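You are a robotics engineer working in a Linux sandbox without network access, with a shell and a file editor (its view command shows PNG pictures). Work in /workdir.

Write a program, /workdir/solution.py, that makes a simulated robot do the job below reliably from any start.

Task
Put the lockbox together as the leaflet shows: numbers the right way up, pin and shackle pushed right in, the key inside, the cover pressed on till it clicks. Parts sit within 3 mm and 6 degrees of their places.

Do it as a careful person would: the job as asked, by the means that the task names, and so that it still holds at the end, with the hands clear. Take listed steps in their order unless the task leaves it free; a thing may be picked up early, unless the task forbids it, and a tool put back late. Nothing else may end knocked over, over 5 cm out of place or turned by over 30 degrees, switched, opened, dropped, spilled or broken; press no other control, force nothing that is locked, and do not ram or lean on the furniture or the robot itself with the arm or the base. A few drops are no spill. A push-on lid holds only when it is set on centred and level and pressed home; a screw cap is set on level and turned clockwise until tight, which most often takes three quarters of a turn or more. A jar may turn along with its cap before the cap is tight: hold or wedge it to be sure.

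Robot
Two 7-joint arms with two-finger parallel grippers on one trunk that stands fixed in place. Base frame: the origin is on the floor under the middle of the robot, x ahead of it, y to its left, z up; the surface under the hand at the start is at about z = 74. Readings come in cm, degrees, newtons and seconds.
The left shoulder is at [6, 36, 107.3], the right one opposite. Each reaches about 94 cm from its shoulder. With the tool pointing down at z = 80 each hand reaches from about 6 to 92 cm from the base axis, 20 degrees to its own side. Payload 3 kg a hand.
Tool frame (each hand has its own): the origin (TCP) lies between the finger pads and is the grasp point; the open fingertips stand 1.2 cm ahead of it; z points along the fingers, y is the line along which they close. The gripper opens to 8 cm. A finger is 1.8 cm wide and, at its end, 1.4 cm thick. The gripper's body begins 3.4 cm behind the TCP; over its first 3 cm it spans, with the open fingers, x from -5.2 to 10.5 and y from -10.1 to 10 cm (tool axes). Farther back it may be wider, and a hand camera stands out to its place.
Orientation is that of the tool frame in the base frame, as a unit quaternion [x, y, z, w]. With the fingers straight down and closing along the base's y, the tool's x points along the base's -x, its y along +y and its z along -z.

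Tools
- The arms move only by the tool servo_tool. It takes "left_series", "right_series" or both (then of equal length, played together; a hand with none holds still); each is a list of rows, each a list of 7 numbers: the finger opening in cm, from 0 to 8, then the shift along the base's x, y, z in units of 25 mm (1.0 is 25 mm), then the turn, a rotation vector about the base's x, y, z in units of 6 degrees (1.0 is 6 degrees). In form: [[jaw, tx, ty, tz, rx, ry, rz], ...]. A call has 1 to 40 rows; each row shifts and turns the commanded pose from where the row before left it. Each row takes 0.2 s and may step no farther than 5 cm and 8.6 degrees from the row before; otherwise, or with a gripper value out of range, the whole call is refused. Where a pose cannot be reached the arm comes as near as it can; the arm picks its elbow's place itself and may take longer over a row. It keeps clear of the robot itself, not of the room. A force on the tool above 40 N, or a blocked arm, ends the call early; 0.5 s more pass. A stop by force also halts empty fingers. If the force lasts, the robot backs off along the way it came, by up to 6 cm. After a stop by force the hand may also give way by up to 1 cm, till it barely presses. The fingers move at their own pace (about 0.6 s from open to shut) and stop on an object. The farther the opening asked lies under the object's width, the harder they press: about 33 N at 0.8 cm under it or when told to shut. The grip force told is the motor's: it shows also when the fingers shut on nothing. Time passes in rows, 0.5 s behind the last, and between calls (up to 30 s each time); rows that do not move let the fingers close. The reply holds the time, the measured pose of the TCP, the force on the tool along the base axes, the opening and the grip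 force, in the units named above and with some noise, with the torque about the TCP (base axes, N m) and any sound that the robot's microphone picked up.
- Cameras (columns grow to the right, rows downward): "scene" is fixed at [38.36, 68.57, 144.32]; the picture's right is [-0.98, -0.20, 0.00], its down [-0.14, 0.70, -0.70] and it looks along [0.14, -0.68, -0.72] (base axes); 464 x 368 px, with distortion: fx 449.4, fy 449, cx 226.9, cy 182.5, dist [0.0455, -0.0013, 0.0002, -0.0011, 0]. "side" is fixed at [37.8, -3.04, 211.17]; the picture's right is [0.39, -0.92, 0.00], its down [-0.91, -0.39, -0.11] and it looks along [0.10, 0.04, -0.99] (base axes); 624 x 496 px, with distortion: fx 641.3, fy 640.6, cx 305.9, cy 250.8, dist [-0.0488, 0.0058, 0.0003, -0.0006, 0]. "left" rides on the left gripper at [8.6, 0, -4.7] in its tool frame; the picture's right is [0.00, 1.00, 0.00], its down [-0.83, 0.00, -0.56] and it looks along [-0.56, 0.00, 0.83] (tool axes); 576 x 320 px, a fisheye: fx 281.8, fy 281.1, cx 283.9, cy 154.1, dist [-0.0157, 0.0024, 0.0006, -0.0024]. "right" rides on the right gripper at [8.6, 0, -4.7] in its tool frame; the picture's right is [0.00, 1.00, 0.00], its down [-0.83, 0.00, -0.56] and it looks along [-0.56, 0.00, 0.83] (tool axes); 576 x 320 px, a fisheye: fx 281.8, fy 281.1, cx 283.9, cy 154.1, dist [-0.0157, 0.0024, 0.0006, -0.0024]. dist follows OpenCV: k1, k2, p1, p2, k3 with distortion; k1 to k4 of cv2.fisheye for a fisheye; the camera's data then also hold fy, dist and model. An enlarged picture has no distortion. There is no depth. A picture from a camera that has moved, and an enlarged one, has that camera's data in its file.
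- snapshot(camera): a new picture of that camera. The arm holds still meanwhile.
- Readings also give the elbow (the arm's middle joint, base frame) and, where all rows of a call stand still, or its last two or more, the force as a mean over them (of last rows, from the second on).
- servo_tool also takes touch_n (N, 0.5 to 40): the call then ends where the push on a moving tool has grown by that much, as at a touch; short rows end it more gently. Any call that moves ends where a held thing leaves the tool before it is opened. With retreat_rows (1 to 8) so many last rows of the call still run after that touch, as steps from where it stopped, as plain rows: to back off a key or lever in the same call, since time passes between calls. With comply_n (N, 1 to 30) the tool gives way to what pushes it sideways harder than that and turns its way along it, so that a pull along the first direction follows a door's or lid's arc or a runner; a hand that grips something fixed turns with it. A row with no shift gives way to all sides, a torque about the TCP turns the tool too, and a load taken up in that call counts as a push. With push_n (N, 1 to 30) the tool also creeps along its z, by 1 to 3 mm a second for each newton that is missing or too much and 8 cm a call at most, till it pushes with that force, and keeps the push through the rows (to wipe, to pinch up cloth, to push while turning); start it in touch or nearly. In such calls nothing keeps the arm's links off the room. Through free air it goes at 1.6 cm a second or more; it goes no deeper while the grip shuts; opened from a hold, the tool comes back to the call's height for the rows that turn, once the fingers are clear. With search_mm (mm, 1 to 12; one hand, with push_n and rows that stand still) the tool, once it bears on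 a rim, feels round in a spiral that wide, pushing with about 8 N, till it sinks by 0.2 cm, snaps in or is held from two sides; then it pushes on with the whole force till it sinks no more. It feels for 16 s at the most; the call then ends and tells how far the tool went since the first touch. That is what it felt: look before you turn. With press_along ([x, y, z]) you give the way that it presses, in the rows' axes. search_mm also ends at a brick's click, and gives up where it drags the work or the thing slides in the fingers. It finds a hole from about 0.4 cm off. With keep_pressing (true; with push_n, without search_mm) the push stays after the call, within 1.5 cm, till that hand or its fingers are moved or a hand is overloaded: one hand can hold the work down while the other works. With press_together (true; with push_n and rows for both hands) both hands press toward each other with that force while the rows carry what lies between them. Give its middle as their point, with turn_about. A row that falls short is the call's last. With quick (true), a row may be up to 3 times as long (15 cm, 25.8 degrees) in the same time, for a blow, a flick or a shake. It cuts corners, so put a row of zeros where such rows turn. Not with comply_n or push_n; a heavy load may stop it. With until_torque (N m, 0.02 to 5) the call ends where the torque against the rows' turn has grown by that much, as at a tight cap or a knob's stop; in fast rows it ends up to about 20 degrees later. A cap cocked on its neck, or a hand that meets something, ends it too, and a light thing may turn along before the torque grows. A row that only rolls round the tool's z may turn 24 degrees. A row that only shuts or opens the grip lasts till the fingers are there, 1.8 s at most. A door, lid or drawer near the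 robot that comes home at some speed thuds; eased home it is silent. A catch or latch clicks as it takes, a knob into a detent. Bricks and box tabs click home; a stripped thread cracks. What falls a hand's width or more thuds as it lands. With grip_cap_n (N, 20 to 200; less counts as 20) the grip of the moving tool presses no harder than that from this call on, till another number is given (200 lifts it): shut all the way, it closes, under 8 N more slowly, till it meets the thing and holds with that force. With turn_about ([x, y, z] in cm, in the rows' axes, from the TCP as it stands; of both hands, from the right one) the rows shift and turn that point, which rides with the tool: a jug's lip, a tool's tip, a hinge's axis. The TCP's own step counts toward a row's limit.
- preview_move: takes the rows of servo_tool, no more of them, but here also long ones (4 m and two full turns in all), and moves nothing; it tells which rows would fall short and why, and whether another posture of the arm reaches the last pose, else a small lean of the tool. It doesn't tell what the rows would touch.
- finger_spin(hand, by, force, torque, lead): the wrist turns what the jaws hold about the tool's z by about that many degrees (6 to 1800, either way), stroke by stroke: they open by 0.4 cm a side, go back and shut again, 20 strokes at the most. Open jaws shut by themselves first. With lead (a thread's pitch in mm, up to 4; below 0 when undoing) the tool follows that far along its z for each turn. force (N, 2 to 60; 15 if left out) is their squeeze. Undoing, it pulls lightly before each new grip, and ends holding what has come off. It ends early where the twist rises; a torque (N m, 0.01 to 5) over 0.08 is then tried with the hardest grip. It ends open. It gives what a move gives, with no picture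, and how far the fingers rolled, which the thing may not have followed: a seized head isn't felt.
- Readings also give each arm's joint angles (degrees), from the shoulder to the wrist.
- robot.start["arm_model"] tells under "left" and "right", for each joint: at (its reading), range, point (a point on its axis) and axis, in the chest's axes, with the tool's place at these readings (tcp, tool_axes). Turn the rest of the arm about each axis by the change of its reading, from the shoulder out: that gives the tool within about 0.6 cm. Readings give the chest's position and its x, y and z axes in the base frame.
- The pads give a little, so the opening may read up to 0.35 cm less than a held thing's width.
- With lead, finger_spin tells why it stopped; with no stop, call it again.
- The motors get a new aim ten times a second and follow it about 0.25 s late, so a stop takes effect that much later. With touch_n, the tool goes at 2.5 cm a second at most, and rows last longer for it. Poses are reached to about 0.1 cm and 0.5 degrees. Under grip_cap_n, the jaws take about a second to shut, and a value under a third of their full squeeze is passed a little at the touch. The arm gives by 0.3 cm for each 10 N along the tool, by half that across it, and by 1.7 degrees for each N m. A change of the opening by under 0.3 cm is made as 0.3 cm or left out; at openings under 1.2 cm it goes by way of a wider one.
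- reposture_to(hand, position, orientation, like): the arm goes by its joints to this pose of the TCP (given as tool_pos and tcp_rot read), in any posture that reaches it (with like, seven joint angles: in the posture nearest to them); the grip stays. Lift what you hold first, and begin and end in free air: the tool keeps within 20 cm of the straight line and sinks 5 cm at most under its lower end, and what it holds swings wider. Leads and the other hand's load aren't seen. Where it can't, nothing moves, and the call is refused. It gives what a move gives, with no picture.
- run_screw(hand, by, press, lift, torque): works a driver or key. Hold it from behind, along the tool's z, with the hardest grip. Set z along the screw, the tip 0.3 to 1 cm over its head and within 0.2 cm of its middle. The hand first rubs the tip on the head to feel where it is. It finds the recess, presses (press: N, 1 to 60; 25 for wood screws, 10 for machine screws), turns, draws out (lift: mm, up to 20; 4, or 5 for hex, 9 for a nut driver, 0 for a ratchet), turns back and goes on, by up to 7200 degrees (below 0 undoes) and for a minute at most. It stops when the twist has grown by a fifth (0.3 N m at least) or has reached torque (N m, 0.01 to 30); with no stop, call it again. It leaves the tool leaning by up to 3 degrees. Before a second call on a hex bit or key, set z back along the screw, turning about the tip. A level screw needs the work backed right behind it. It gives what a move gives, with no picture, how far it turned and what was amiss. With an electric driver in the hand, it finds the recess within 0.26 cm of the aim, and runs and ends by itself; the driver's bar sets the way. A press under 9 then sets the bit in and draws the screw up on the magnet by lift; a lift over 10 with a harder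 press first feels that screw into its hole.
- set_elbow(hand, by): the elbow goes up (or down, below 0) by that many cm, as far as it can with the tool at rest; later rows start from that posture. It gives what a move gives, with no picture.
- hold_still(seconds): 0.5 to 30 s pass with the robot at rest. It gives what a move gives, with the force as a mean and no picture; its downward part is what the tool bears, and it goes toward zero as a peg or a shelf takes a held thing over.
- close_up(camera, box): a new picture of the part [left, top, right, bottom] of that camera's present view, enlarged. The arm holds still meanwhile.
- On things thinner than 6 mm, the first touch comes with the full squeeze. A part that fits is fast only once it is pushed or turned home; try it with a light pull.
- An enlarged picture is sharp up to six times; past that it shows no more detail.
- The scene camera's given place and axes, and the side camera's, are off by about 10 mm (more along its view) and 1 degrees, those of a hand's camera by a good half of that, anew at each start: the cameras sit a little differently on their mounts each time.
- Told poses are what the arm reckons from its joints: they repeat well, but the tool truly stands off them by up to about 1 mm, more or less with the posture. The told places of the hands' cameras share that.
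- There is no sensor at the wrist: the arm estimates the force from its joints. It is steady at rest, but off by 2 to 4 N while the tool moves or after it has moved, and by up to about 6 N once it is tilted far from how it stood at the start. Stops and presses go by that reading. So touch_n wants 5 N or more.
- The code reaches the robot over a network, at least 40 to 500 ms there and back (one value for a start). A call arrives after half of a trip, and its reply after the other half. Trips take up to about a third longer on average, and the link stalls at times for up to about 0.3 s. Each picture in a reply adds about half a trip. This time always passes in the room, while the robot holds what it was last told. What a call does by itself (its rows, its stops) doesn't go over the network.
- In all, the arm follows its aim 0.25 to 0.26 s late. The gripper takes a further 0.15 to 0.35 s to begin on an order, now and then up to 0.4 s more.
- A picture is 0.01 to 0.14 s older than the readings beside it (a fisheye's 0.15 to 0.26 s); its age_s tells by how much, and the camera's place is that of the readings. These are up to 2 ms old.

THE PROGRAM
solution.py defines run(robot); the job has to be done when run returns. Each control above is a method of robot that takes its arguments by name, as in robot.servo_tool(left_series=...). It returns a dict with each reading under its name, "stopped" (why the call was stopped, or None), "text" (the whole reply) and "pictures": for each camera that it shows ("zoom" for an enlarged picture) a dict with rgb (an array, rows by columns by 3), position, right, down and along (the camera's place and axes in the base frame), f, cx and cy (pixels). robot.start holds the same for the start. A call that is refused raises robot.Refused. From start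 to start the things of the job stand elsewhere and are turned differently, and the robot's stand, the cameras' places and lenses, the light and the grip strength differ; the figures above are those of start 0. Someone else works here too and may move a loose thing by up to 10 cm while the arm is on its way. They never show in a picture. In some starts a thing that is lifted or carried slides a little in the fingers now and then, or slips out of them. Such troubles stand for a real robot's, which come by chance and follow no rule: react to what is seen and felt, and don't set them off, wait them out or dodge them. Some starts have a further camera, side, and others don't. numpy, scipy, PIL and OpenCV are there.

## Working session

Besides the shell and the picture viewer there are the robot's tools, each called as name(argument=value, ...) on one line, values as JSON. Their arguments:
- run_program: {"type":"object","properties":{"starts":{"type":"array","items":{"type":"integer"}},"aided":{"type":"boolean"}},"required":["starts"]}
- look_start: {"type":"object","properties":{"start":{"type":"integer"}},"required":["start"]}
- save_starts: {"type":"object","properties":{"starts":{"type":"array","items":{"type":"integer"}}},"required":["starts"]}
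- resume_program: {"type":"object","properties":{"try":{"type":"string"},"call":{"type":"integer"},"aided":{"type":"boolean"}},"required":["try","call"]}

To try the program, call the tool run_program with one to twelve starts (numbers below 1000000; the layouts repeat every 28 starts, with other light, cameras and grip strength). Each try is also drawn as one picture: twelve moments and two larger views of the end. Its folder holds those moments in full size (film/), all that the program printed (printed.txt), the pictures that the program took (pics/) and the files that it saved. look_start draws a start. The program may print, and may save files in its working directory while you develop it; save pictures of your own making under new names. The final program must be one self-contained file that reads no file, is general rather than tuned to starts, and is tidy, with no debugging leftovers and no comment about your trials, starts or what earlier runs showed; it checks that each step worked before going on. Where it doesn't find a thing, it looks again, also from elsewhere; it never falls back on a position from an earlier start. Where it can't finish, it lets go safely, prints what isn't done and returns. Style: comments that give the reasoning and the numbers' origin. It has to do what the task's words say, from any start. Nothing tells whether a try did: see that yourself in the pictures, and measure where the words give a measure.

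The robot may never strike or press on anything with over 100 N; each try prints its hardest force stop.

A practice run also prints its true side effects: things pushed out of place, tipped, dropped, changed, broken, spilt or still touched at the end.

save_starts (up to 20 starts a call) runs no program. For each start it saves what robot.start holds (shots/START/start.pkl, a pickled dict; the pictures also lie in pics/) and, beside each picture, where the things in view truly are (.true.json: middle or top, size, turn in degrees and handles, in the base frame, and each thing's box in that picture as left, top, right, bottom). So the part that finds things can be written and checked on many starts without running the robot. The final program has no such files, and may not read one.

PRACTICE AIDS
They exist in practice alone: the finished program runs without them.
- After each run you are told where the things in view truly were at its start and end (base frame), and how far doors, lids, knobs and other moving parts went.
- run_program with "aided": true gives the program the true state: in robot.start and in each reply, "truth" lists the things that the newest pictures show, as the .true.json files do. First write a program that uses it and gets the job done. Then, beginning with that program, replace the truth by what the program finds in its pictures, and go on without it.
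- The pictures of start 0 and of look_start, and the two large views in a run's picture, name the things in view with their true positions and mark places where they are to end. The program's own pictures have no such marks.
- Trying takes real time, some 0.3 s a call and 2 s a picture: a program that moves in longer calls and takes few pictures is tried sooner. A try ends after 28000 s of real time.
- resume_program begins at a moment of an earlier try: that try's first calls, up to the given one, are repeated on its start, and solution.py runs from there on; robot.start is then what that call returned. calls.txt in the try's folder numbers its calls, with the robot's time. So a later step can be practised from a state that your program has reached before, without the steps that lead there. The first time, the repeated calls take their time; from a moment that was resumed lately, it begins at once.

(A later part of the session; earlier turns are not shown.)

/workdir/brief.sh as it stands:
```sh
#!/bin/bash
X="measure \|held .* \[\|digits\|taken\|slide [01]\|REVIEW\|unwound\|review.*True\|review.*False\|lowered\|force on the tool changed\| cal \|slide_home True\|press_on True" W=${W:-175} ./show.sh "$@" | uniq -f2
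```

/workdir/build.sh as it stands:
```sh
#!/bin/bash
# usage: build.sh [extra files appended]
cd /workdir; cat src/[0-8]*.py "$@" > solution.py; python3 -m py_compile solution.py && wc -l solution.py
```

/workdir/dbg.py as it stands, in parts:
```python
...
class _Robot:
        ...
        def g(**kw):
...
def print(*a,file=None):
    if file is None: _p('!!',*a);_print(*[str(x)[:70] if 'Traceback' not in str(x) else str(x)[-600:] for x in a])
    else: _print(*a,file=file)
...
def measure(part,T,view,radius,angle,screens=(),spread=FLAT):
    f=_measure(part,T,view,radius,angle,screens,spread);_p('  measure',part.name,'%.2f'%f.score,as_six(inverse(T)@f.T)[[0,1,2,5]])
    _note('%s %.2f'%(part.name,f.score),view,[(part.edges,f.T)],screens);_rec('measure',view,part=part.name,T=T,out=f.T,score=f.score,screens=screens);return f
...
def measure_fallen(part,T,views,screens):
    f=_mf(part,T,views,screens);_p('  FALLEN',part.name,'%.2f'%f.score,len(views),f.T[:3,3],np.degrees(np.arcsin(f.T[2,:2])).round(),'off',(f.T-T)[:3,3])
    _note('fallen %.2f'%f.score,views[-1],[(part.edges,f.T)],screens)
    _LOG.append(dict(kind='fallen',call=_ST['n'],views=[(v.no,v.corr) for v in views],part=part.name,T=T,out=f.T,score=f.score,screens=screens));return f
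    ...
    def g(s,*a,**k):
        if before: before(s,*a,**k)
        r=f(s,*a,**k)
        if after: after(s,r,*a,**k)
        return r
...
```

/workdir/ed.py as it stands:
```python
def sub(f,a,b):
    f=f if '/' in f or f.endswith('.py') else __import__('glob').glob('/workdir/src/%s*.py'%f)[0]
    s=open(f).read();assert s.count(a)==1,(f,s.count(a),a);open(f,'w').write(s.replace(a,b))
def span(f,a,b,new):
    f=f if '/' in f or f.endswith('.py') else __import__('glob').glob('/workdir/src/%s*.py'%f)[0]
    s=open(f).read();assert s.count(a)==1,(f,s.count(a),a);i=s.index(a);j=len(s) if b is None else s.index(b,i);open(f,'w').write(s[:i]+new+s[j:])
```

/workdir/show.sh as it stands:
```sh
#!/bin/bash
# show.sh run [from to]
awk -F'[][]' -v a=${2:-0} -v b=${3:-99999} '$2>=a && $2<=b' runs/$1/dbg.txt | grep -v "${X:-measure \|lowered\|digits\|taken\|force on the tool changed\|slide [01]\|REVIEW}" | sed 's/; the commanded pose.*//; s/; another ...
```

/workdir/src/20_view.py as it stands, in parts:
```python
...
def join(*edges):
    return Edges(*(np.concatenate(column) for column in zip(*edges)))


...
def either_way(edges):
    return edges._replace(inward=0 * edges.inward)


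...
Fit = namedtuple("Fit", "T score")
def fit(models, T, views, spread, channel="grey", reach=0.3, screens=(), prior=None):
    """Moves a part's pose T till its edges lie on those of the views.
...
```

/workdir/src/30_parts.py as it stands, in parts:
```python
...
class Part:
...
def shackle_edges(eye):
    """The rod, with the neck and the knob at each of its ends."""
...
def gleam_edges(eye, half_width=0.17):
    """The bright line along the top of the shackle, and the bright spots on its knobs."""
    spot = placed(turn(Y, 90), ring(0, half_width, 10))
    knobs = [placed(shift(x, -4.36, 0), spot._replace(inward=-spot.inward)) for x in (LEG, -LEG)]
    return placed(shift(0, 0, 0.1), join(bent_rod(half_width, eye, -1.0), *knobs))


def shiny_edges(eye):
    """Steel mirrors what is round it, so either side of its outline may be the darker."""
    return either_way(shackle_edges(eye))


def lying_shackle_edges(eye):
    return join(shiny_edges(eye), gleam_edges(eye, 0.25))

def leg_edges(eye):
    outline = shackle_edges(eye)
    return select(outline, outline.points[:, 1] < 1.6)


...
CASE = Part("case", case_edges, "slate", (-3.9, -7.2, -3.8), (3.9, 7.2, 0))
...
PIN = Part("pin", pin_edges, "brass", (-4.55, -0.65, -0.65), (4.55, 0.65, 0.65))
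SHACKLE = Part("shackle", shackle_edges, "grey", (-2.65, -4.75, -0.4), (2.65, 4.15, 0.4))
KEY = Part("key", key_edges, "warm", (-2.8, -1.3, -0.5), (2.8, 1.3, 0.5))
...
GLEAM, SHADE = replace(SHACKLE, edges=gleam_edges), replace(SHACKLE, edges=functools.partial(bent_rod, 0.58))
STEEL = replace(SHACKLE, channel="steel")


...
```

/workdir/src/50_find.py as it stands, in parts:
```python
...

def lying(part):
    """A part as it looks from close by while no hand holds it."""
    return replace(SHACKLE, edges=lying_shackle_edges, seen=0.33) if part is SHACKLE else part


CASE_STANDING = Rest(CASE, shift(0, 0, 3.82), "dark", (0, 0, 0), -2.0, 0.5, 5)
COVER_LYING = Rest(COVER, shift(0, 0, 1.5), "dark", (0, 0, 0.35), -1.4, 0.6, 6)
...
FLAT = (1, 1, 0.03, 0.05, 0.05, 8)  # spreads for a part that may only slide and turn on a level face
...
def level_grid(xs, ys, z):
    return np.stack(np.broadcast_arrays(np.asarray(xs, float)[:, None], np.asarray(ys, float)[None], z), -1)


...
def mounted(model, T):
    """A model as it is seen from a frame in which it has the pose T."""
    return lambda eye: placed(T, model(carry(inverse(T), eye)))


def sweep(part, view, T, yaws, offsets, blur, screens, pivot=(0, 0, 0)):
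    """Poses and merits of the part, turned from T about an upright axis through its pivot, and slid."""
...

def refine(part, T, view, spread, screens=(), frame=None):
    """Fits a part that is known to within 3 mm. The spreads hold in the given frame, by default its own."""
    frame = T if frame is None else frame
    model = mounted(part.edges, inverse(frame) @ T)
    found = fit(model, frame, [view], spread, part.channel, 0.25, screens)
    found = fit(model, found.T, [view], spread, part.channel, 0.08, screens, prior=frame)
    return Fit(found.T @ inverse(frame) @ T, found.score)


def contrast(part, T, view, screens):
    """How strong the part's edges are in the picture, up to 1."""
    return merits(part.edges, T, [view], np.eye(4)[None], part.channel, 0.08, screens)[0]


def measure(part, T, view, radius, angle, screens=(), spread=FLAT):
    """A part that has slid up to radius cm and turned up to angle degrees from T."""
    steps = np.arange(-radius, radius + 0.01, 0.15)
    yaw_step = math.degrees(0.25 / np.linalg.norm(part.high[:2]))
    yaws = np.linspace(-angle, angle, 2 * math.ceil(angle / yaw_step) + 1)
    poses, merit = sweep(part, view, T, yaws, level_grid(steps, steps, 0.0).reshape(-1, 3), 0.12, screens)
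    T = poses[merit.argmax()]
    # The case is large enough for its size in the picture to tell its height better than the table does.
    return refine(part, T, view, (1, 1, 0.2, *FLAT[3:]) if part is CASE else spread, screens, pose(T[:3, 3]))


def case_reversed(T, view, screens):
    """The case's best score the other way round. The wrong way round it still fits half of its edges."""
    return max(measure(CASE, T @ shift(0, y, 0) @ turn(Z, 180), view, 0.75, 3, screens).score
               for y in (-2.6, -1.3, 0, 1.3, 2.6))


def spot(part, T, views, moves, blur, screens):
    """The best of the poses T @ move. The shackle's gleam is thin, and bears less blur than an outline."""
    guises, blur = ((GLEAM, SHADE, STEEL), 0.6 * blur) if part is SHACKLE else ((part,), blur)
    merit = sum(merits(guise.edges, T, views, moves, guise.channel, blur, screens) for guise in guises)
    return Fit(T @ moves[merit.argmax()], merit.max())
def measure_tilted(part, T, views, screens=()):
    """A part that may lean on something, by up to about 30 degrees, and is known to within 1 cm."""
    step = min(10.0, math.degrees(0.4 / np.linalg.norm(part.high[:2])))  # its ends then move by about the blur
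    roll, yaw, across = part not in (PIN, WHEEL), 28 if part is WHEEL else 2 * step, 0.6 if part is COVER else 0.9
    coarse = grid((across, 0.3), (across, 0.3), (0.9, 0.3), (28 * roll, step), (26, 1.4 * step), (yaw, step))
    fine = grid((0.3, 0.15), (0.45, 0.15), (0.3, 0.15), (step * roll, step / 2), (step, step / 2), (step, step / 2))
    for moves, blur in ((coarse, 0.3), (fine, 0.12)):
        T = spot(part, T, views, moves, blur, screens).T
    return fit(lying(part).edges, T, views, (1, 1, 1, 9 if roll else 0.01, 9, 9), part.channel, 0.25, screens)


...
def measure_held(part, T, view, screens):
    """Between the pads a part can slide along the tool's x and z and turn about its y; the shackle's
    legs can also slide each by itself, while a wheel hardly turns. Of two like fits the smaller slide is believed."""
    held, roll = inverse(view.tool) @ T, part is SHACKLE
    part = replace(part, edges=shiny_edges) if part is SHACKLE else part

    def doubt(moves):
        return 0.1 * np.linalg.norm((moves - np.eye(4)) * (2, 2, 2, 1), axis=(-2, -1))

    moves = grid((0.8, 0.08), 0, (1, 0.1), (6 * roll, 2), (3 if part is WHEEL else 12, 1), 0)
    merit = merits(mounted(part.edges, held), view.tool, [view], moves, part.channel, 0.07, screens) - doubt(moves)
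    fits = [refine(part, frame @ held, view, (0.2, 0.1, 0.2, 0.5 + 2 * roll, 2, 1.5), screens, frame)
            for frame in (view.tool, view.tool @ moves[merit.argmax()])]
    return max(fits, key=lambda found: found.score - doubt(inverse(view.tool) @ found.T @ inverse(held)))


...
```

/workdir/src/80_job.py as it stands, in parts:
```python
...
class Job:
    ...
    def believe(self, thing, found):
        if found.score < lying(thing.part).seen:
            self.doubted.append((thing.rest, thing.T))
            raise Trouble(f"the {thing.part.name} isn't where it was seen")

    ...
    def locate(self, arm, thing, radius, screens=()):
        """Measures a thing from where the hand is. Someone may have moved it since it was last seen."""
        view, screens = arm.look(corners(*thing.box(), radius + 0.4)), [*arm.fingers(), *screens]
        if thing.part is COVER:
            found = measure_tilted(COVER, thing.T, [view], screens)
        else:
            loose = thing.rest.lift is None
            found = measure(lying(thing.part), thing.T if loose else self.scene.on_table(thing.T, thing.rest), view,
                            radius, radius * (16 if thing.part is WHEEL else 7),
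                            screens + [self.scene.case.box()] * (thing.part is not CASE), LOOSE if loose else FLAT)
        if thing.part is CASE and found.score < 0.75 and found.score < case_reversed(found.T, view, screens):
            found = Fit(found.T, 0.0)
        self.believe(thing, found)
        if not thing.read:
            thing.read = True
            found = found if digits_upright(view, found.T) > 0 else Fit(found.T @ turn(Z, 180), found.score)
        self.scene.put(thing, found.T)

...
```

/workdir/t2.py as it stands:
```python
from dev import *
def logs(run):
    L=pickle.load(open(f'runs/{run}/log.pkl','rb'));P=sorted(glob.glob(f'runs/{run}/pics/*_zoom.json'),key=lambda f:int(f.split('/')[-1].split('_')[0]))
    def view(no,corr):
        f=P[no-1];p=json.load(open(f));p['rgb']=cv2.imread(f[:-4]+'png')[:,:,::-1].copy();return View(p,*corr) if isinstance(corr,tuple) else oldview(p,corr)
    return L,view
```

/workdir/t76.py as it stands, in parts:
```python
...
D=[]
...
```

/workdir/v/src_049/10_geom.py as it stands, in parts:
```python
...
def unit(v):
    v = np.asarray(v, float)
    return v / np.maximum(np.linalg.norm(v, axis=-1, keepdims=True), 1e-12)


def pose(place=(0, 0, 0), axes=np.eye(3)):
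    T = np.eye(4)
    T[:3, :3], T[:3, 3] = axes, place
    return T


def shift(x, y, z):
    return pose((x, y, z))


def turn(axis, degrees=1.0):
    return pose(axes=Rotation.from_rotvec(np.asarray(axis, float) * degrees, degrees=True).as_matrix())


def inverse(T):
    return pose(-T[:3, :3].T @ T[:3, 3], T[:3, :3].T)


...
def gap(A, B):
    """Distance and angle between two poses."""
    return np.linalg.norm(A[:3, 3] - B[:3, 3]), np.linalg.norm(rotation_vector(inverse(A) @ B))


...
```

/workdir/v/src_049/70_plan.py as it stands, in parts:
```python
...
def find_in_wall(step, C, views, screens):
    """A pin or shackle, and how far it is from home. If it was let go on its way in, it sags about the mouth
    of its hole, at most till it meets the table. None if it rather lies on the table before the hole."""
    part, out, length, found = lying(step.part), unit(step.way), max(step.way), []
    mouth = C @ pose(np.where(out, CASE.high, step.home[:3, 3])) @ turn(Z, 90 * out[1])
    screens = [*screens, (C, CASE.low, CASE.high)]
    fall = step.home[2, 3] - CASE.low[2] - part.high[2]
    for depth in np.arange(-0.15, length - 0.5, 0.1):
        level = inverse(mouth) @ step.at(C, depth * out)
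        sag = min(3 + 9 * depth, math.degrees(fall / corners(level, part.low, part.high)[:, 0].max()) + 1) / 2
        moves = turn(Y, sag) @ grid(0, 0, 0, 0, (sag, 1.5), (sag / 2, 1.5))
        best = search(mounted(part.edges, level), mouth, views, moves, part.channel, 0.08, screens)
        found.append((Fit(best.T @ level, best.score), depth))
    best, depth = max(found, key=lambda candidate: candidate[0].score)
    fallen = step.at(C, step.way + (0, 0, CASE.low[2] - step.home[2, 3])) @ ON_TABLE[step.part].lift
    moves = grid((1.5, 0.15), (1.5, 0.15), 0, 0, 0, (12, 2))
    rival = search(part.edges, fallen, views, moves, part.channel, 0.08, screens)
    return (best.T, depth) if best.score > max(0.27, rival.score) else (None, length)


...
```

View /workdir/v/a.png

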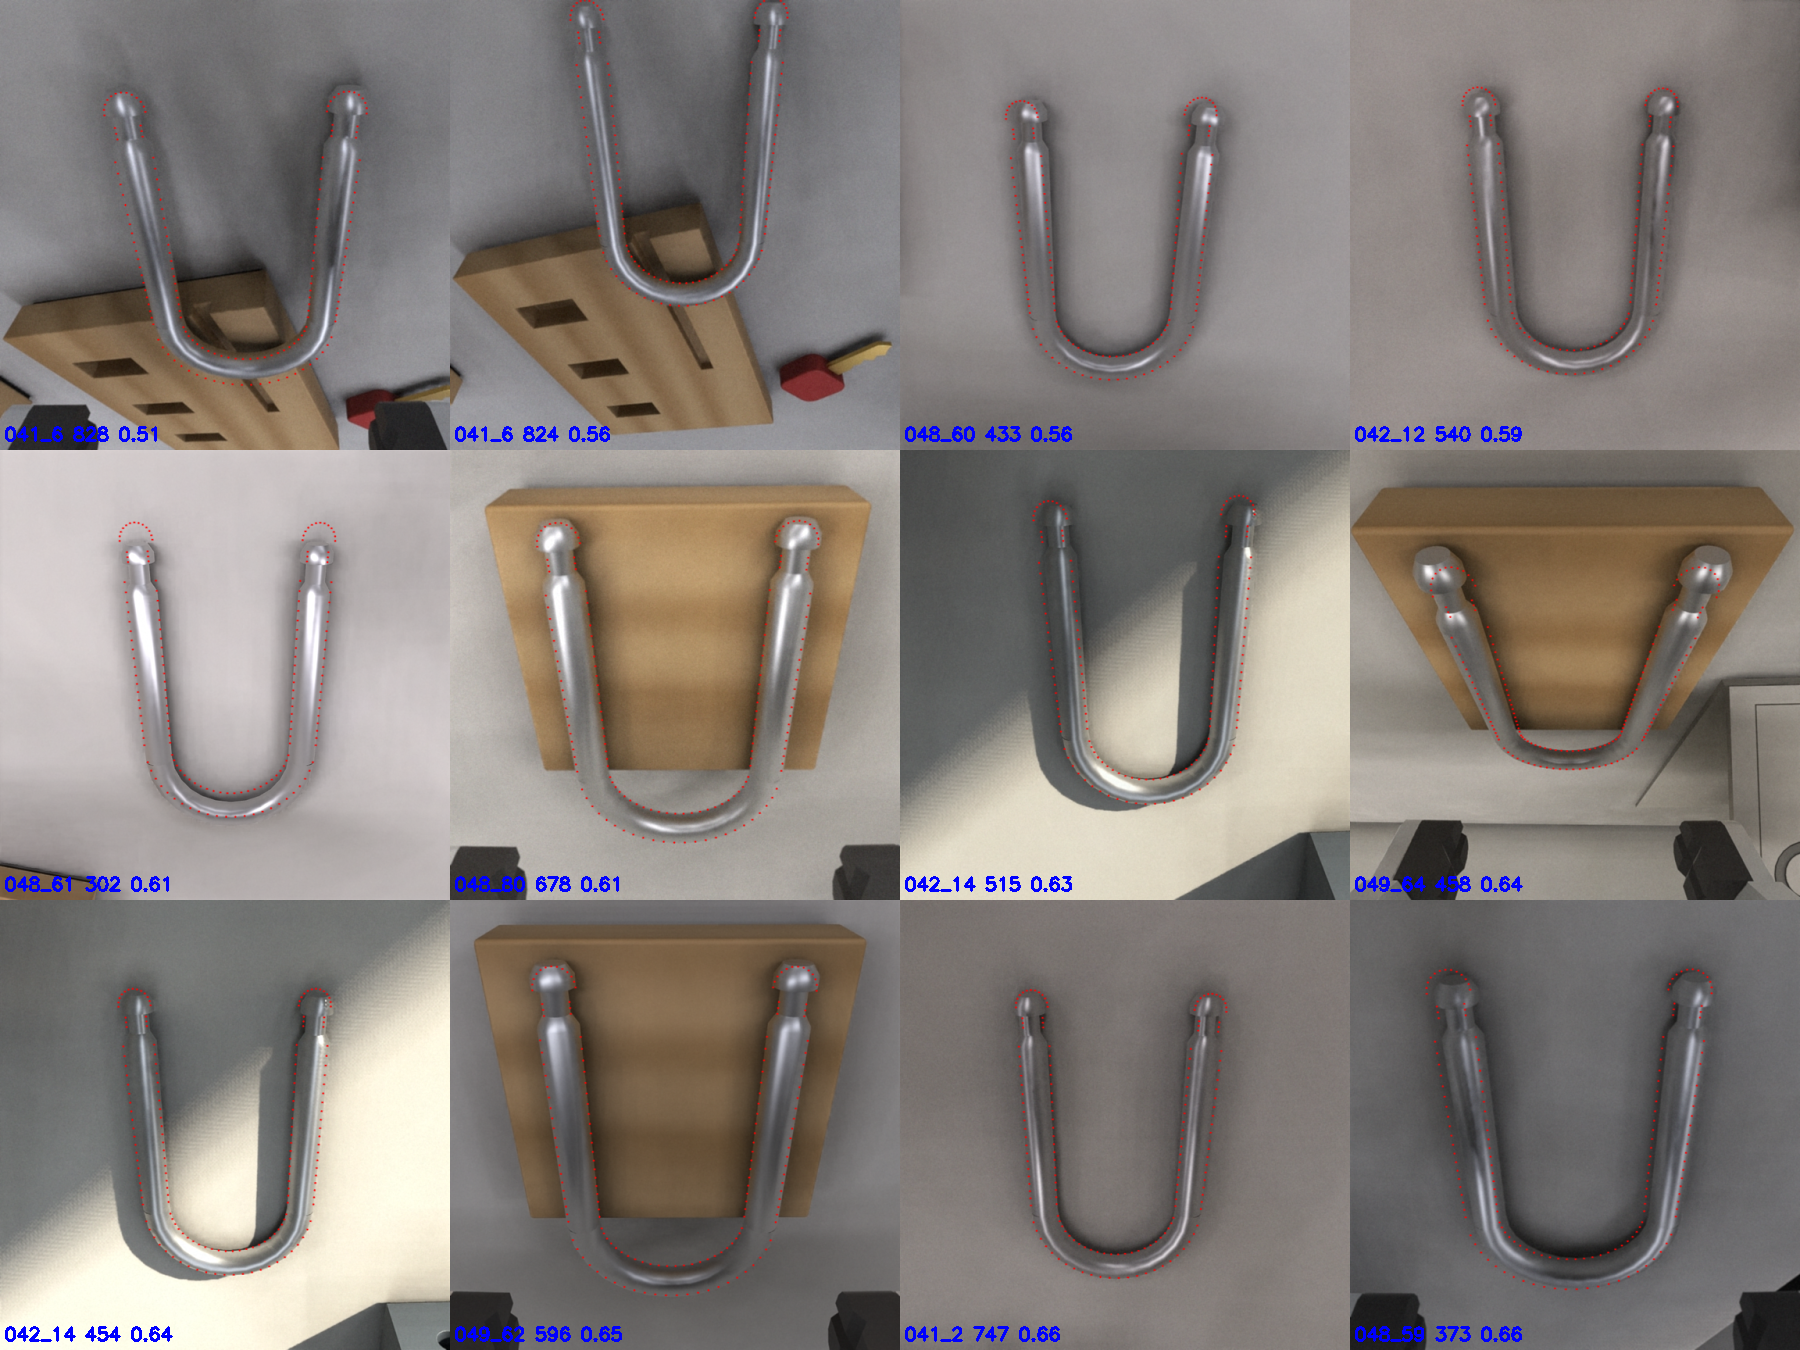

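```bash
cd /workdir && grep -n "lying\b\|lying(\|lying_sh\|shiny\|STEEL\|shackle_edges" src/*.py dbg.py && python3 - <<'EOF'
from ed import *
span('30','def shiny_edges(eye):','def leg_edges','''def shiny_edges(eye):
    """Steel mirrors what is round it, so either side of its outline may be the darker."""
    return either_way(shackle_edges(eye))


''')
sub('30','SHACKLE = Part("shackle", shackle_edges,','SHACKLE = Part("shackle", shiny_edges,')
sub('30','''STEEL = replace(SHACKLE, channel="steel")
''','''STEEL = replace(SHACKLE, edges=shackle_edges, channel="steel")
SHINING = replace(SHACKLE, edges=lambda eye: join(shiny_edges(eye), gleam_edges(eye, 0.25)))  # from close by
''')
span('50','def lying(part):','CASE_STANDING =','')
sub('50','''    part = replace(part, edges=shiny_edges) if part is SHACKLE else part
''','')
span('50','def refine(part','def contrast(','''def refine(part, T, view, spread, screens=(), frame=None, reach=0.25):
    """Fits a part that is known to about reach. The spreads hold in the given frame, by default its own."""
    frame = T if frame is None else frame
    model = mounted(part.edges, inverse(frame) @ T)
    found = fit(model, frame, [view], spread, part.channel, reach, screens)
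    found = fit(model, found.T, [view], spread, part.channel, 0.08, screens, prior=frame)
    return Fit(found.T @ inverse(frame) @ T, found.score)


''')
span('50','    steps = np.arange(-radius, radius + 0.01, 0.15)','def case_reversed','''    # The case is large enough for its size in the picture to tell its height better than the table does.
    spread, fits = (1, 1, 0.2, *FLAT[3:]) if part is CASE else spread, []
    # The shackle's gleam is plainer than its outline, but in low sunlight it lies off the rod's middle.
    for guise, step, blur in ((SHINING, 0.15, 0.12), (SHACKLE, 0.1, 0.04)) if part is SHACKLE else ((part, 0.15, 0.12),):
        steps = np.arange(-radius, radius + 0.01, step)
        yaw_step = math.degrees(1.67 * step / np.linalg.norm(part.high[:2]))
        yaws = np.linspace(-angle, angle, 2 * math.ceil(angle / yaw_step) + 1)
        poses, merit = sweep(guise, view, T, yaws, level_grid(steps, steps, 0.0).reshape(-1, 3), blur, screens)
        best = poses[merit.argmax()]
        fits.append(refine(part, best, view, spread, screens, pose(best[:3, 3]), 0.1 if part is SHACKLE else 0.25))
    return max(fits, key=lambda found: found.score)


''')
sub('50','''    return fit(lying(part).edges, T, views, (1, 1, 1, 9 if roll else 0.01, 9, 9), part.channel, 0.25, screens)
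''','''    spread = (1, 1, 1, 9 if roll else 0.01, 9, 9)
    if part is SHACKLE:
        T = fit(SHINING.edges, T, views, spread, part.channel, 0.25, screens).T
    return fit(part.edges, T, views, spread, part.channel, 0.25, screens)
''')
sub('70','part, out, length, found = lying(step.part), unit(step.way), max(step.way), []','part, out, length, found = SHINING if step.part is SHACKLE else step.part, unit(step.way), max(step.way), []')
sub('80','lying(thing.part).seen','thing.part.seen')
sub('80','measure(lying(thing.part), thing.T','measure(thing.part, thing.T')
EOF
cat > t78.py <<'EOF'
from t76 import *
def one2(i):
    run,e=D[i];L,view=logs(run);v=view(e['no'],e['corr'])
    return measure(SHACKLE,e['T']@shift(.03,-.04,0)@turn(Z,.7),v,1.05,7,e['screens'])
F=[]
for f in sorted(glob.glob('runs/04[0-9]_*/log.pkl')+glob.glob('runs/05[0-9]_*/log.pkl')):
    run=f.split('/')[1];F+=[(run,e) for e in logs(run)[0] if e['kind']=='fallen' and e['part']=='shackle']
def one3(i):
    run,e=F[i];L,view=logs(run);g=measure_fallen(SHACKLE,e['T'],[view(*v) for v in e['views']],e['screens'])
    return '%s %d %.2f->%.2f d %.2f %.0f'%(run,e['call'],e['score'],g.score,*gap(g.T,e['out']))
if __name__=='__main__':
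    with mp.Pool(2) as p: B=p.map(one2,range(len(D)));print(*p.map(one3,range(len(F))),sep='\n')
    good=[i for i,(r,e) in enumerate(D) if e['score']>=.48];sun=[i for i,(r,e) in enumerate(D) if r in('049_start62','042_start14') and .1<e['score']<.48]
    bad=[i for i,(r,e) in enumerate(D) if r[-2:]=='46' and e['score']<.4];rest=[i for i in range(len(D)) if i not in good+sun+bad]
    print('d',np.percentile([gap(B[i].T,D[i][1]['out'])[0] for i in good],[50,90,97,100]),*[np.percentile([B[i].score for i in S],[0,10,50,100]).round(2) for S in(good,sun,rest,bad)])
    print([(D[i][0],D[i][1]['call'],round(B[i].score,2)) for i in good+sun+rest if B[i].score<.55])
EOF
time OMP_NUM_THREADS=1 python3 t78.py
```

```text
src/30_parts.py:70:def shackle_edges(eye):
src/30_parts.py:91:def shiny_edges(eye):
src/30_parts.py:93:    return either_way(shackle_edges(eye))
src/30_parts.py:96:def lying_shackle_edges(eye):
src/30_parts.py:97:    return join(shiny_edges(eye), gleam_edges(eye, 0.25))
src/30_parts.py:101:    outline = shackle_edges(eye)
src/30_parts.py:106:    outline = shackle_edges(eye)
src/30_parts.py:160:SHACKLE = Part("shackle", shackle_edges, "grey", (-2.65, -4.75, -0.4), (2.65, 4.15, 0.4))
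src/30_parts.py:168:STEEL = replace(SHACKLE, channel="steel")
src/50_find.py:26:def lying(part):
src/50_find.py:28:    return replace(SHACKLE, edges=lying_shackle_edges, seen=0.33) if part is SHACKLE else part
src/50_find.py:41:                        guise=replace(STEEL, edges=leg_edges))
src/50_find.py:43:                       guise=replace(STEEL, edges=bow_edges))
src/50_find.py:120:    guises, blur = ((GLEAM, SHADE, STEEL), 0.6 * blur) if part is SHACKLE else ((part,), blur)
src/50_find.py:133:    return fit(lying(part).edges, T, views, (1, 1, 1, 9 if roll else 0.01, 9, 9), part.channel, 0.25, screens)
src/50_find.py:153:    part = replace(part, edges=shiny_edges) if part is SHACKLE else part
src/70_plan.py:93:    part, out, length, found = lying(step.part), unit(step.way), max(step.way), []
src/80_job.py:196:        if found.score < lying(thing.part).seen:
src/80_job.py:241:            found = measure(lying(thing.part), thing.T if loose else self.scene.on_table(thing.T, thing.rest), view,
041_start0 294 0.27->0.82 d 0.77 29
041_start0 642 0.51->0.78 d 0.01 0
041_start0 765 0.29->0.83 d 0.38 14
041_start0 1211 0.54->0.81 d 0.02 1
041_start0 1557 0.13->0.22 d 5.60 118
041_start0 1662 0.14->0.26 d 3.46 30
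041_start0 1764 0.18->0.21 d 2.63 107
041_start0 1953 0.51->0.75 d 0.00 0
041_start1 247 0.41->0.82 d 0.30 6
041_start1 481 0.41->0.78 d 0.35 5
041_start1 692 0.38->0.79 d 0.23 6
041_start1 836 0.21->0.68 d 4.65 27
041_start1 923 0.22->0.70 d 4.72 29
041_start1 1008 0.18->0.45 d 4.27 32
041_start1 1092 0.21->0.69 d 4.66 30
041_start1 1171 0.18->0.46 d 4.15 32
041_start1 1328 0.20->0.49 d 3.62 33
041_start1 1557 0.22->0.62 d 4.61 26
041_start1 1641 0.18->0.44 d 4.01 162
041_start1 1726 0.13->0.21 d 1.41 16
041_start1 1803 0.22->0.43 d 3.57 40
041_start1 1885 0.18->0.24 d 2.16 91
041_start1 2037 0.12->0.13 d 0.94 4
041_start1 2117 0.16->0.58 d 7.22 19
041_start1 2273 0.14->0.23 d 4.02 105
041_start1 2352 0.17->0.27 d 0.71 7
041_start1 2434 0.11->0.15 d 0.47 12
041_start1 2513 0.21->0.86 d 4.73 27
041_start1 2598 0.13->0.26 d 2.87 38
041_start1 2684 0.20->0.50 d 4.26 32
041_start1 2767 0.13->0.20 d 1.60 16
041_start1 2848 0.11->0.14 d 0.98 1
041_start2 340 0.70->0.84 d 0.01 0
041_start3 539 0.42->0.65 d 0.02 2
041_start3 910 0.51->0.72 d 0.02 0
041_start3 1090 0.14->0.22 d 4.05 40
041_start3 1186 0.15->0.23 d 0.81 33
041_start3 1282 0.14->0.20 d 2.74 62
041_start3 1569 0.09->0.14 d 3.24 91
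041_start3 1662 0.14->0.29 d 3.25 88
041_start3 1757 0.13->0.17 d 0.28 4
041_start3 1853 0.13->0.16 d 2.18 48
041_start3 1946 0.15->0.24 d 3.65 43
041_start3 2045 0.13->0.22 d 0.72 34
041_start3 2221 0.12->0.19 d 0.26 115
041_start6 265 0.50->0.75 d 0.23 6
041_start6 400 0.49->0.68 d 0.20 7
041_start6 525 0.49->0.80 d 0.04 2
041_start6 929 0.55->0.76 d 0.06 1
043_start46 841 0.10->0.14 d 0.10 0
043_start47 355 0.58->0.80 d 0.02 0
048_start60 342 0.57->0.76 d 0.01 0
049_start62 588 0.59->0.84 d 0.03 0
049_start62 2034 0.23->0.39 d 0.13 3
049_start62 2359 0.19->0.31 d 1.07 179
049_start62 2442 0.15->0.23 d 0.22 5
049_start62 2862 0.14->0.23 d 0.04 1
d [0.011 0.098 0.175 0.241] [0.47 0.69 0.91 1.  ] [0.62 0.79 0.82 0.93] [0.   0.49 0.68 0.88] [0.24 0.28 0.4  0.45]
[('041_start6', 824, np.float64(0.47)), ('041_start6', 828, np.float64(0.49)), ('041_start6', 959, np.float64(0.48)), ('049_start62', 1856, np.float64(0.0))]
real	4m47.632s
user	8m23.857s
sys	0m2.453s
```

```bash
cd /workdir && ./build.sh dbg.py && awk 'length>120 {print FILENAME": "$0}' src/*.py
```

```text
2228 solution.py
src/50_find.py:     for guise, step, blur in ((SHINING, 0.15, 0.12), (SHACKLE, 0.1, 0.04)) if part is SHACKLE else ((part, 0.15, 0.12),):
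```

run_program(starts=[120,133,136,140,147,62])

```text
start 120: the program ran to its end; ended at 1419 s after 902 calls; force stops 0; side effects: none; picture: runs/054_start120/film.png
truly, at the start (base frame, cm): lockbox case middle [75.0, -3.7, 75.9], turned 161.0 degrees; number wheel middle [65.0, 7.7, 75.5], turned 150.0 degrees; number wheel middle [82.3, -31.7, 75.5], turned -41.0 degrees; number wheel middle [62.8, -9.9, 75.5], turned -122.0 degrees; axle pin middle [68.0, -37.6, 74.5], turned 156.0 degrees; steel shackle middle [87.4, -21.3, 76.2], turned -86.0 degrees; door key middle [72.6, 9.4, 74.5], turned -21.0 degrees; lockbox cover middle [69.4, 26.1, 76.5], turned 123.0 degrees; cover rest block middle [66.6, 22.6, 75.2], turned -97.0 degrees; wheel holder middle [66.0, -25.0, 74.8], turned -90.0 degrees
truly, at the end (base frame, cm): lockbox case middle [42.7, 1.0, 75.9], turned -50.0 degrees; number wheel middle [42.8, 1.1, 76.8], turned -50.0 degrees; number wheel middle [44.0, -0.3, 76.8], turned -50.0 degrees; number wheel middle [41.7, 2.4, 76.9], turned -50.0 degrees; axle pin middle [43.4, 0.4, 76.9], turned -50.0 degrees; steel shackle middle [49.2, 6.4, 76.0], turned 130.0 degrees; door key middle [38.8, -2.3, 76.5], turned -50.0 degrees; lockbox cover middle [42.7, 1.0, 77.9], turned -50.0 degrees
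the case isn't where it was seen; looking again
the right hand has lost what it held; looking again
the shackle has slid far in the fingers; looking again
the right hand has lost what it held; looking again
the left hand has lost what it held; looking again
the lockbox is together

start 133: the program ran to its end; ended at 5708 s after 3429 calls; force stops 0; side effects: none; picture: runs/054_start133/film.png
truly, at the start (base frame, cm): lockbox case middle [60.6, -7.0, 75.9], turned 103.0 degrees; number wheel middle [76.3, 7.0, 75.5], turned -135.0 degrees; number wheel middle [74.0, -3.6, 75.5], turned -120.0 degrees; number wheel middle [50.2, -21.9, 75.5], turned 152.0 degrees; axle pin middle [64.4, -32.8, 75.5], turned -86.0 degrees; steel shackle middle [83.4, -14.7, 76.2], turned -57.0 degrees; door key middle [66.4, 5.1, 74.5], turned -31.0 degrees; lockbox cover middle [75.5, 29.2, 75.2], turned 85.0 degrees; wheel holder middle [66.9, -28.5, 74.8], turned -86.0 degrees; cover rest block middle [72.0, 19.0, 75.2], turned -90.0 degrees
truly, at the end (base frame, cm): lockbox case middle [52.5, -12.4, 75.9], turned 39.0 degrees; number wheel middle [53.7, -11.1, 76.9], turned 39.0 degrees; number wheel middle [52.3, -12.2, 76.9], turned 39.0 degrees; number wheel middle [50.9, -13.4, 76.8], turned 39.0 degrees; axle pin middle [53.0, -11.6, 76.9], turned 39.0 degrees; steel shackle middle [47.2, -5.8, 76.0], turned 39.0 degrees; door key middle [55.7, -16.1, 76.5], turned 39.0 degrees; lockbox cover middle [75.5, 29.2, 75.2], turned 85.0 degrees
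the cover isn't where it was seen; looking again
the shackle isn't in its place; looking again
the shackle isn't in its place; looking again
the shackle isn't in its place; looking again
the cover isn't where it was seen; looking again
the case isn't where it was seen; looking again
the shackle isn't where it was seen; looking again
the shackle isn't in its place; looking again
the shackle isn't in the fingers as it was taken; looking again
the shackle isn't in its place; looking again
the shackle isn't in the fingers as it was taken; looking again
the cover isn't where it was seen; looking again
the shackle isn't in its place; looking again
the shackle isn't in its place; looking again
the right hand has lost what it held; looking again
the shackle isn't where it was seen; looking again
the shackle isn't where it was seen; looking again
the shackle isn't where it was seen; looking again
the wheel isn't where it was seen; looking again
something is in the way of the case; looking again
the shackle isn't where it was seen; looking again
the wheel isn't where it was seen; looking again
something is in the way of the case; looking again
the shackle isn't in its place; looking again
not done: shackle, key, cover

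start 136: the program ran to its end; ended at 889 s after 619 calls; force stops 0; side effects: none; picture: runs/054_start136/film.png
truly, at the start (base frame, cm): lockbox case middle [54.8, 1.9, 75.9], turned 129.0 degrees; number wheel middle [74.5, 8.5, 75.5], turned -174.0 degrees; number wheel middle [47.7, -25.3, 75.5], turned -91.0 degrees; number wheel middle [78.9, -27.2, 75.5], turned 169.0 degrees; axle pin middle [72.2, -39.9, 74.5], turned 166.0 degrees; steel shackle middle [79.3, -18.1, 76.2], turned -116.0 degrees; door key middle [77.0, -3.0, 74.5], turned -48.0 degrees; lockbox cover middle [80.1, 20.2, 76.2], turned -160.0 degrees; wheel holder middle [66.0, -25.0, 74.8], turned -90.0 degrees; cover rest block middle [75.6, 15.2, 75.2], turned -78.0 degrees; shackle block middle [78.1, -17.5, 74.9], turned -116.0 degrees
truly, at the end (base frame, cm): lockbox case middle [55.1, 2.2, 75.9], turned 130.0 degrees; number wheel middle [53.8, 3.4, 76.8], turned 130.0 degrees; number wheel middle [56.1, 0.6, 76.8], turned 130.0 degrees; number wheel middle [55.0, 2.0, 76.8], turned 130.0 degrees; axle pin middle [54.4, 2.7, 76.9], turned 130.0 degrees; steel shackle middle [48.6, -3.2, 76.0], turned 130.0 degrees; door key middle [59.0, 5.4, 76.5], turned 129.0 degrees; lockbox cover middle [55.1, 2.2, 77.9], turned 129.0 degrees
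the key isn't where it was seen; looking again
the left hand didn't get where it was sent (out of reach); looking aga
the lockbox is together

start 140: the program ran to its end; ended at 1947 s after 1499 calls; force stops 1, the hardest at 40 N; side effects: lockbox case on the floor; lockbox wheel0 on the floor; lockbox wheel1 on the floor; lockbox wheel2 on the floor; picture: runs/054_start140/film.png
truly, at the start (base frame, cm): lockbox case middle [60.7, 0.2, 75.9], turned 89.0 degrees; number wheel middle [49.8, -18.0, 75.5], turned -166.0 degrees; number wheel middle [44.5, -7.4, 75.5], turned -142.0 degrees; number wheel middle [57.9, 15.0, 75.5], turned -71.0 degrees; axle pin middle [59.7, -18.5, 75.5], turned -91.0 degrees; steel shackle middle [76.9, -18.9, 76.2], turned -68.0 degrees; door key middle [45.2, 4.3, 74.5], turned 174.0 degrees; lockbox cover middle [53.1, 33.0, 76.2], turned -178.0 degrees; leaflet middle [85.3, 12.0, 87.3], turned -89.0 degrees; cover rest block middle [54.1, 27.2, 75.2], turned -91.0 degrees; wheel holder middle [62.6, -14.4, 74.8], turned -91.0 degrees; shackle block middle [75.6, -19.4, 74.9], turned -68.0 degrees
truly, at the end (base frame, cm): lockbox case middle [34.0, 15.1, 1.9], turned 59.0 degrees; number wheel middle [24.3, 1.6, 1.6], turned 1.0 degrees; number wheel middle [26.6, 7.7, 0.6], turned 14.0 degrees; number wheel middle [111.5, 42.2, 1.5], turned 80.0 degrees; axle pin middle [38.8, -6.7, 74.5], turned -31.0 degrees; steel shackle middle [53.9, 8.4, 74.4], turned -60.0 degrees; door key middle [45.2, 4.3, 74.5], turned 174.0 degrees; lockbox cover middle [53.1, 33.0, 76.2], turned -178.0 degrees; cover rest block middle [54.1, 27.2, 75.2], turned -91.0 degrees
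the right hand has lost what it held; looking again
the right hand has lost what it held; looking again
the right hand has lost what it held; looking again
the pin doesn't go in; looking again
the case isn't where it was seen; looking again
the case is nowhere that a hand could take it
not done: pin, shackle, key, cover

start 147: the program ran to its end; ended at 618 s after 424 calls; force stops 1, the hardest at 40 N; side effects: none; picture: runs/054_start147/film.png
truly, at the start (base frame, cm): lockbox case middle [42.6, -1.7, 75.9], turned 163.0 degrees; number wheel middle [42.0, -13.6, 75.5], turned 43.0 degrees; number wheel middle [72.0, 3.2, 75.5], turned 101.0 degrees; number wheel middle [72.2, 6.6, 75.5], turned 86.0 degrees; axle pin middle [60.9, -26.7, 74.5], turned -128.0 degrees; steel shackle middle [75.6, -7.8, 76.2], turned -71.0 degrees; door key middle [58.8, 14.7, 74.5], turned -86.0 degrees; lockbox cover middle [71.0, 29.1, 76.5], turned 78.0 degrees; wheel holder middle [61.0, -10.0, 74.8], turned -90.0 degrees; shackle block middle [74.4, -8.2, 74.9], turned -71.0 degrees; cover rest block middle [65.6, 30.6, 75.2], turned -82.0 degrees
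truly, at the end (base frame, cm): lockbox case middle [44.0, 0.6, 75.9], turned -151.0 degrees; number wheel middle [45.7, 1.3, 76.8], turned -151.0 degrees; number wheel middle [42.6, -0.5, 76.8], turned -151.0 degrees; number wheel middle [44.1, 0.4, 76.8], turned -151.0 degrees; axle pin middle [43.4, -0.1, 76.9], turned -151.0 degrees; steel shackle middle [48.1, -6.8, 76.0], turned -151.0 degrees; door key middle [41.5, 5.0, 76.5], turned -151.0 degrees; lockbox cover middle [44.0, 0.6, 77.9], turned -151.0 degrees
the lockbox is together

start 62: the program ran to its end; ended at 622 s after 402 calls; force stops 0; side effects: none; picture: runs/054_start62/film.png
truly, at the start (base frame, cm): lockbox case middle [75.2, 12.6, 75.9], turned 67.0 degrees; number wheel middle [46.0, -13.4, 75.5], turned 0.0 degrees; number wheel middle [59.9, 21.6, 75.5], turned -146.0 degrees; number wheel middle [76.2, -19.2, 75.5], turned -80.0 degrees; axle pin middle [64.5, -23.9, 74.5], turned 126.0 degrees; steel shackle middle [77.1, -7.7, 76.2], turned -98.0 degrees; door key middle [54.7, 27.9, 74.5], turned -12.0 degrees; lockbox cover middle [66.8, 37.2, 76.3], turned 157.0 degrees; wheel holder middle [61.0, -5.0, 74.8], turned -90.0 degrees; shackle block middle [75.8, -7.5, 74.9], turned -98.0 degrees; cover rest block middle [64.7, 43.7, 75.2], turned -100.0 degrees
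truly, at the end (base frame, cm): lockbox case middle [43.4, -0.2, 75.9], turned -53.0 degrees; number wheel middle [43.5, 0.0, 76.8], turned -53.0 degrees; number wheel middle [42.4, 1.4, 76.8], turned -53.0 degrees; number wheel middle [44.6, -1.4, 76.8], turned -53.0 degrees; axle pin middle [44.1, -0.7, 76.9], turned -52.0 degrees; steel shackle middle [50.1, 5.0, 76.0], turned -53.0 degrees; door key middle [39.3, -3.2, 76.5], turned -53.0 degrees; lockbox cover middle [43.4, -0.2, 77.9], turned -53.0 degrees; cover rest block middle [64.7, 43.7, 75.2], turned -100.0 degrees
the lockbox is together
```

```bash
cd /workdir && ./brief.sh 054_start140 | grep -v preview | cut -c1-260 | head -60
```

```text
[78] 106s table 74.010 [-1.   0.2 -1.5]
[78] 106s SURVEY case(61.0 0.2 88) cover(53.4 33.1 -177) key(45.5 4.3 173) pin(59.6 -18.5 -91) shackle(76.9 -18.9 -68) wheel(44.4 -7.4 36) wheel(49.6 -18.1 12) wheel(58.2 14.9
[78] 106s PLAN wheel 1 : case at [61.   0.2] 88, left arm, cost 0.9 (grip 0 lean 0) -> [34. -4.] -31
[107] 177s PLAN wheel 1 : wheel at [58.2 14.9] 109, left arm, cost 0.2 (grip 0 lean 0) 
[112] 183s PLAN wheel 1 : wheel at [57.9 14.9] -71, left arm, cost 0.2 (grip 0 lean 0) 
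[141] 224s PLAN wheel 2 : wheel at [44.4 -7.4] 36, left arm, cost 0.2 (grip 0 lean 0) 
[146] 232s PLAN wheel 2 : wheel at [44.5 -7.4] -142, left arm, cost 0.2 (grip 0 lean 0) 
[185] 297s PLAN wheel 3 : wheel at [ 49.6 -18.1] 12, right arm, cost 0.3 (grip 0 lean 0) 
[194] 313s PLAN wheel 3 : wheel at [ 49.9 -18. ] -166, right arm, cost 0.3 (grip 0 lean 0) 
[232] 368s PLAN pin : pin at [ 59.6 -18.5] -91, right arm, cost 0.2 (grip 0 lean 3) 
[244] 385s !! the right hand has lost what it held; looking again
[340] 495s   FALLEN pin 0.67 3 [ 59.68 -18.6   75.43] [-2.  0.] off [ 0.13 -0.03  0.99]
[340] 495s SURVEY case(34.1 -4.0 -31) cover(53.6 33.0 -178) key(45.0 4.3 173) pin(59.7 -18.6 -90) shackle(76.9 -18.9 -68)
[340] 495s PLAN pin : pin at [ 59.7 -18.6] -90, right arm, cost 0.2 (grip 0 lean 4) -> [ 50. -12.] 89
[362] 541s    stop stopped in row 1 (right hand): the force on the tool passed its limit at 40 N (the readings are from after the stop)
[365] 547s PLAN pin : pin at [ 50. -12.] 89, right arm, cost 0.2 (grip 0 lean 0) 
[391] 579s   slide_home False [ 7.5   0.01  0.05  0.27 -0.17 -0.18] [ 3.6 -0.9  1.1]
[407] 598s   slide_home False [ 7.38  0.    0.23 -0.07  0.07 -0.22] [ 5.  -2.7  0.9]
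[425] 618s   slide_home False [ 7.43  0.04 -0.15 -0.21 -0.46  0.25] [ 3.  -2.1  0. ]
[443] 640s   slide_home False [ 7.41  0.18  0.04  0.28 -0.    0.07] [ 2.  -3.7 -0.1]
[459] 658s   slide_home False [ 7.45 -0.15  0.06  0.1  -0.23  0.26] [ 4.2 -2.8  0. ]
[497] 701s PLAN shackle : shackle at [ 76.9 -18.9] -68, right arm, cost 0.4 (grip 0 lean 0) 
[514] 725s !! the right hand has lost what it held; looking again
[590] 804s SURVEY case(30.1 -1.6 -31) cover(53.4 33.1 -178) key(45.5 4.3 173) shackle(64.1 2.3 -59)
[590] 804s PLAN shackle : shackle at [64.1  2.3] -59, right arm, cost 0.4 (grip 0 lean 0) 
[607] 837s !! the right hand has lost what it held; looking again
[701] 943s SURVEY case(30.1 -1.6 -31) pin(31.3 -2.1 -30) cover(53.0 33.1 -177) key(45.0 4.3 173) shackle(54.1 8.2 -59)
[701] 943s PLAN pin : pin at [31.3 -2.1] -30, left arm, cost 0.1 (grip 0 lean 8) 
[742] 1013s   slide_home False [ 7.37  0.05  0.08  0.05 -0.03  0.25] [ 4.8 -2.6  2.3]
[758] 1032s   slide_home False [ 7.32  0.05  0.27  0.26 -0.12 -0.29] [ 5.1 -3.6  0.6]
[773] 1050s   slide_home False [ 7.36  0.06 -0.06  0.25  0.12  0.17] [ 3.  -2.9  1.9]
[787] 1067s   slide_home False [ 7.32  0.22  0.06  0.11 -0.17 -0.17] [ 4.6 -3.6  1. ]
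[803] 1086s   slide_home False [ 7.32 -0.09  0.01  0.09 -0.03 -0.08] [ 5.1 -3.2  1.1]
[821] 1107s   slide_home False [ 7.32 -0.07  0.37  0.03 -0.32  0.1 ] [ 5.9 -3.1  0.3]
[836] 1125s   slide_home False [ 7.35  0.12 -0.36 -0.11 -0.2   0.12] [ 4.7 -1.6  1.4]
[839] 1129s !! the pin doesn't go in; looking again
[931] 1234s SURVEY case(26.5 0.8 -29) cover(53.1 33.0 -176) key(45.1 4.3 173) pin(38.7 -6.7 -32) shackle(53.7 8.3 -58)
[931] 1234s PLAN pin : pin at [38.7 -6.7] -32, left arm, cost 0.2 (grip 0 lean 0) 
[964] 1297s   slide_home False [ 7.15  0.08  0.15 -0.19  0.02 -0.18] [ 5.3 -2.5  1.2]
[982] 1317s   slide_home False [ 7.38  0.08  0.34 -0.03 -0.31 -0.12] [ 6.5 -2.6  1.8]
[999] 1337s   slide_home False [ 7.47  0.04 -0.08  0.23 -0.02 -0.29] [ 6.3 -2.7  1.8]
[1015] 1357s   slide_home False [ 7.48  0.15  0.1  -0.   -0.28  0.09] [ 5.5 -2.1  1.5]
[1031] 1376s   slide_home False [ 7.99 -0.18  0.17  0.1  -0.18  0.01] [ 4.8 -2.   0.5]
[1039] 1384s !! the case isn't where it was seen; looking again
[1104] 1464s SURVEY
[1414] 1846s    stop  ['heard: thud, thud, thud, thud']
[1415] 1849s    stop  ['heard: thud']
[1443] 1878s SURVEY
[1496] 1938s !! the case is nowhere that a hand could take it
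[1499] 1947s !! not done: pin, shackle, key, cover
[1499] 1947s real 1097s pics 278
```

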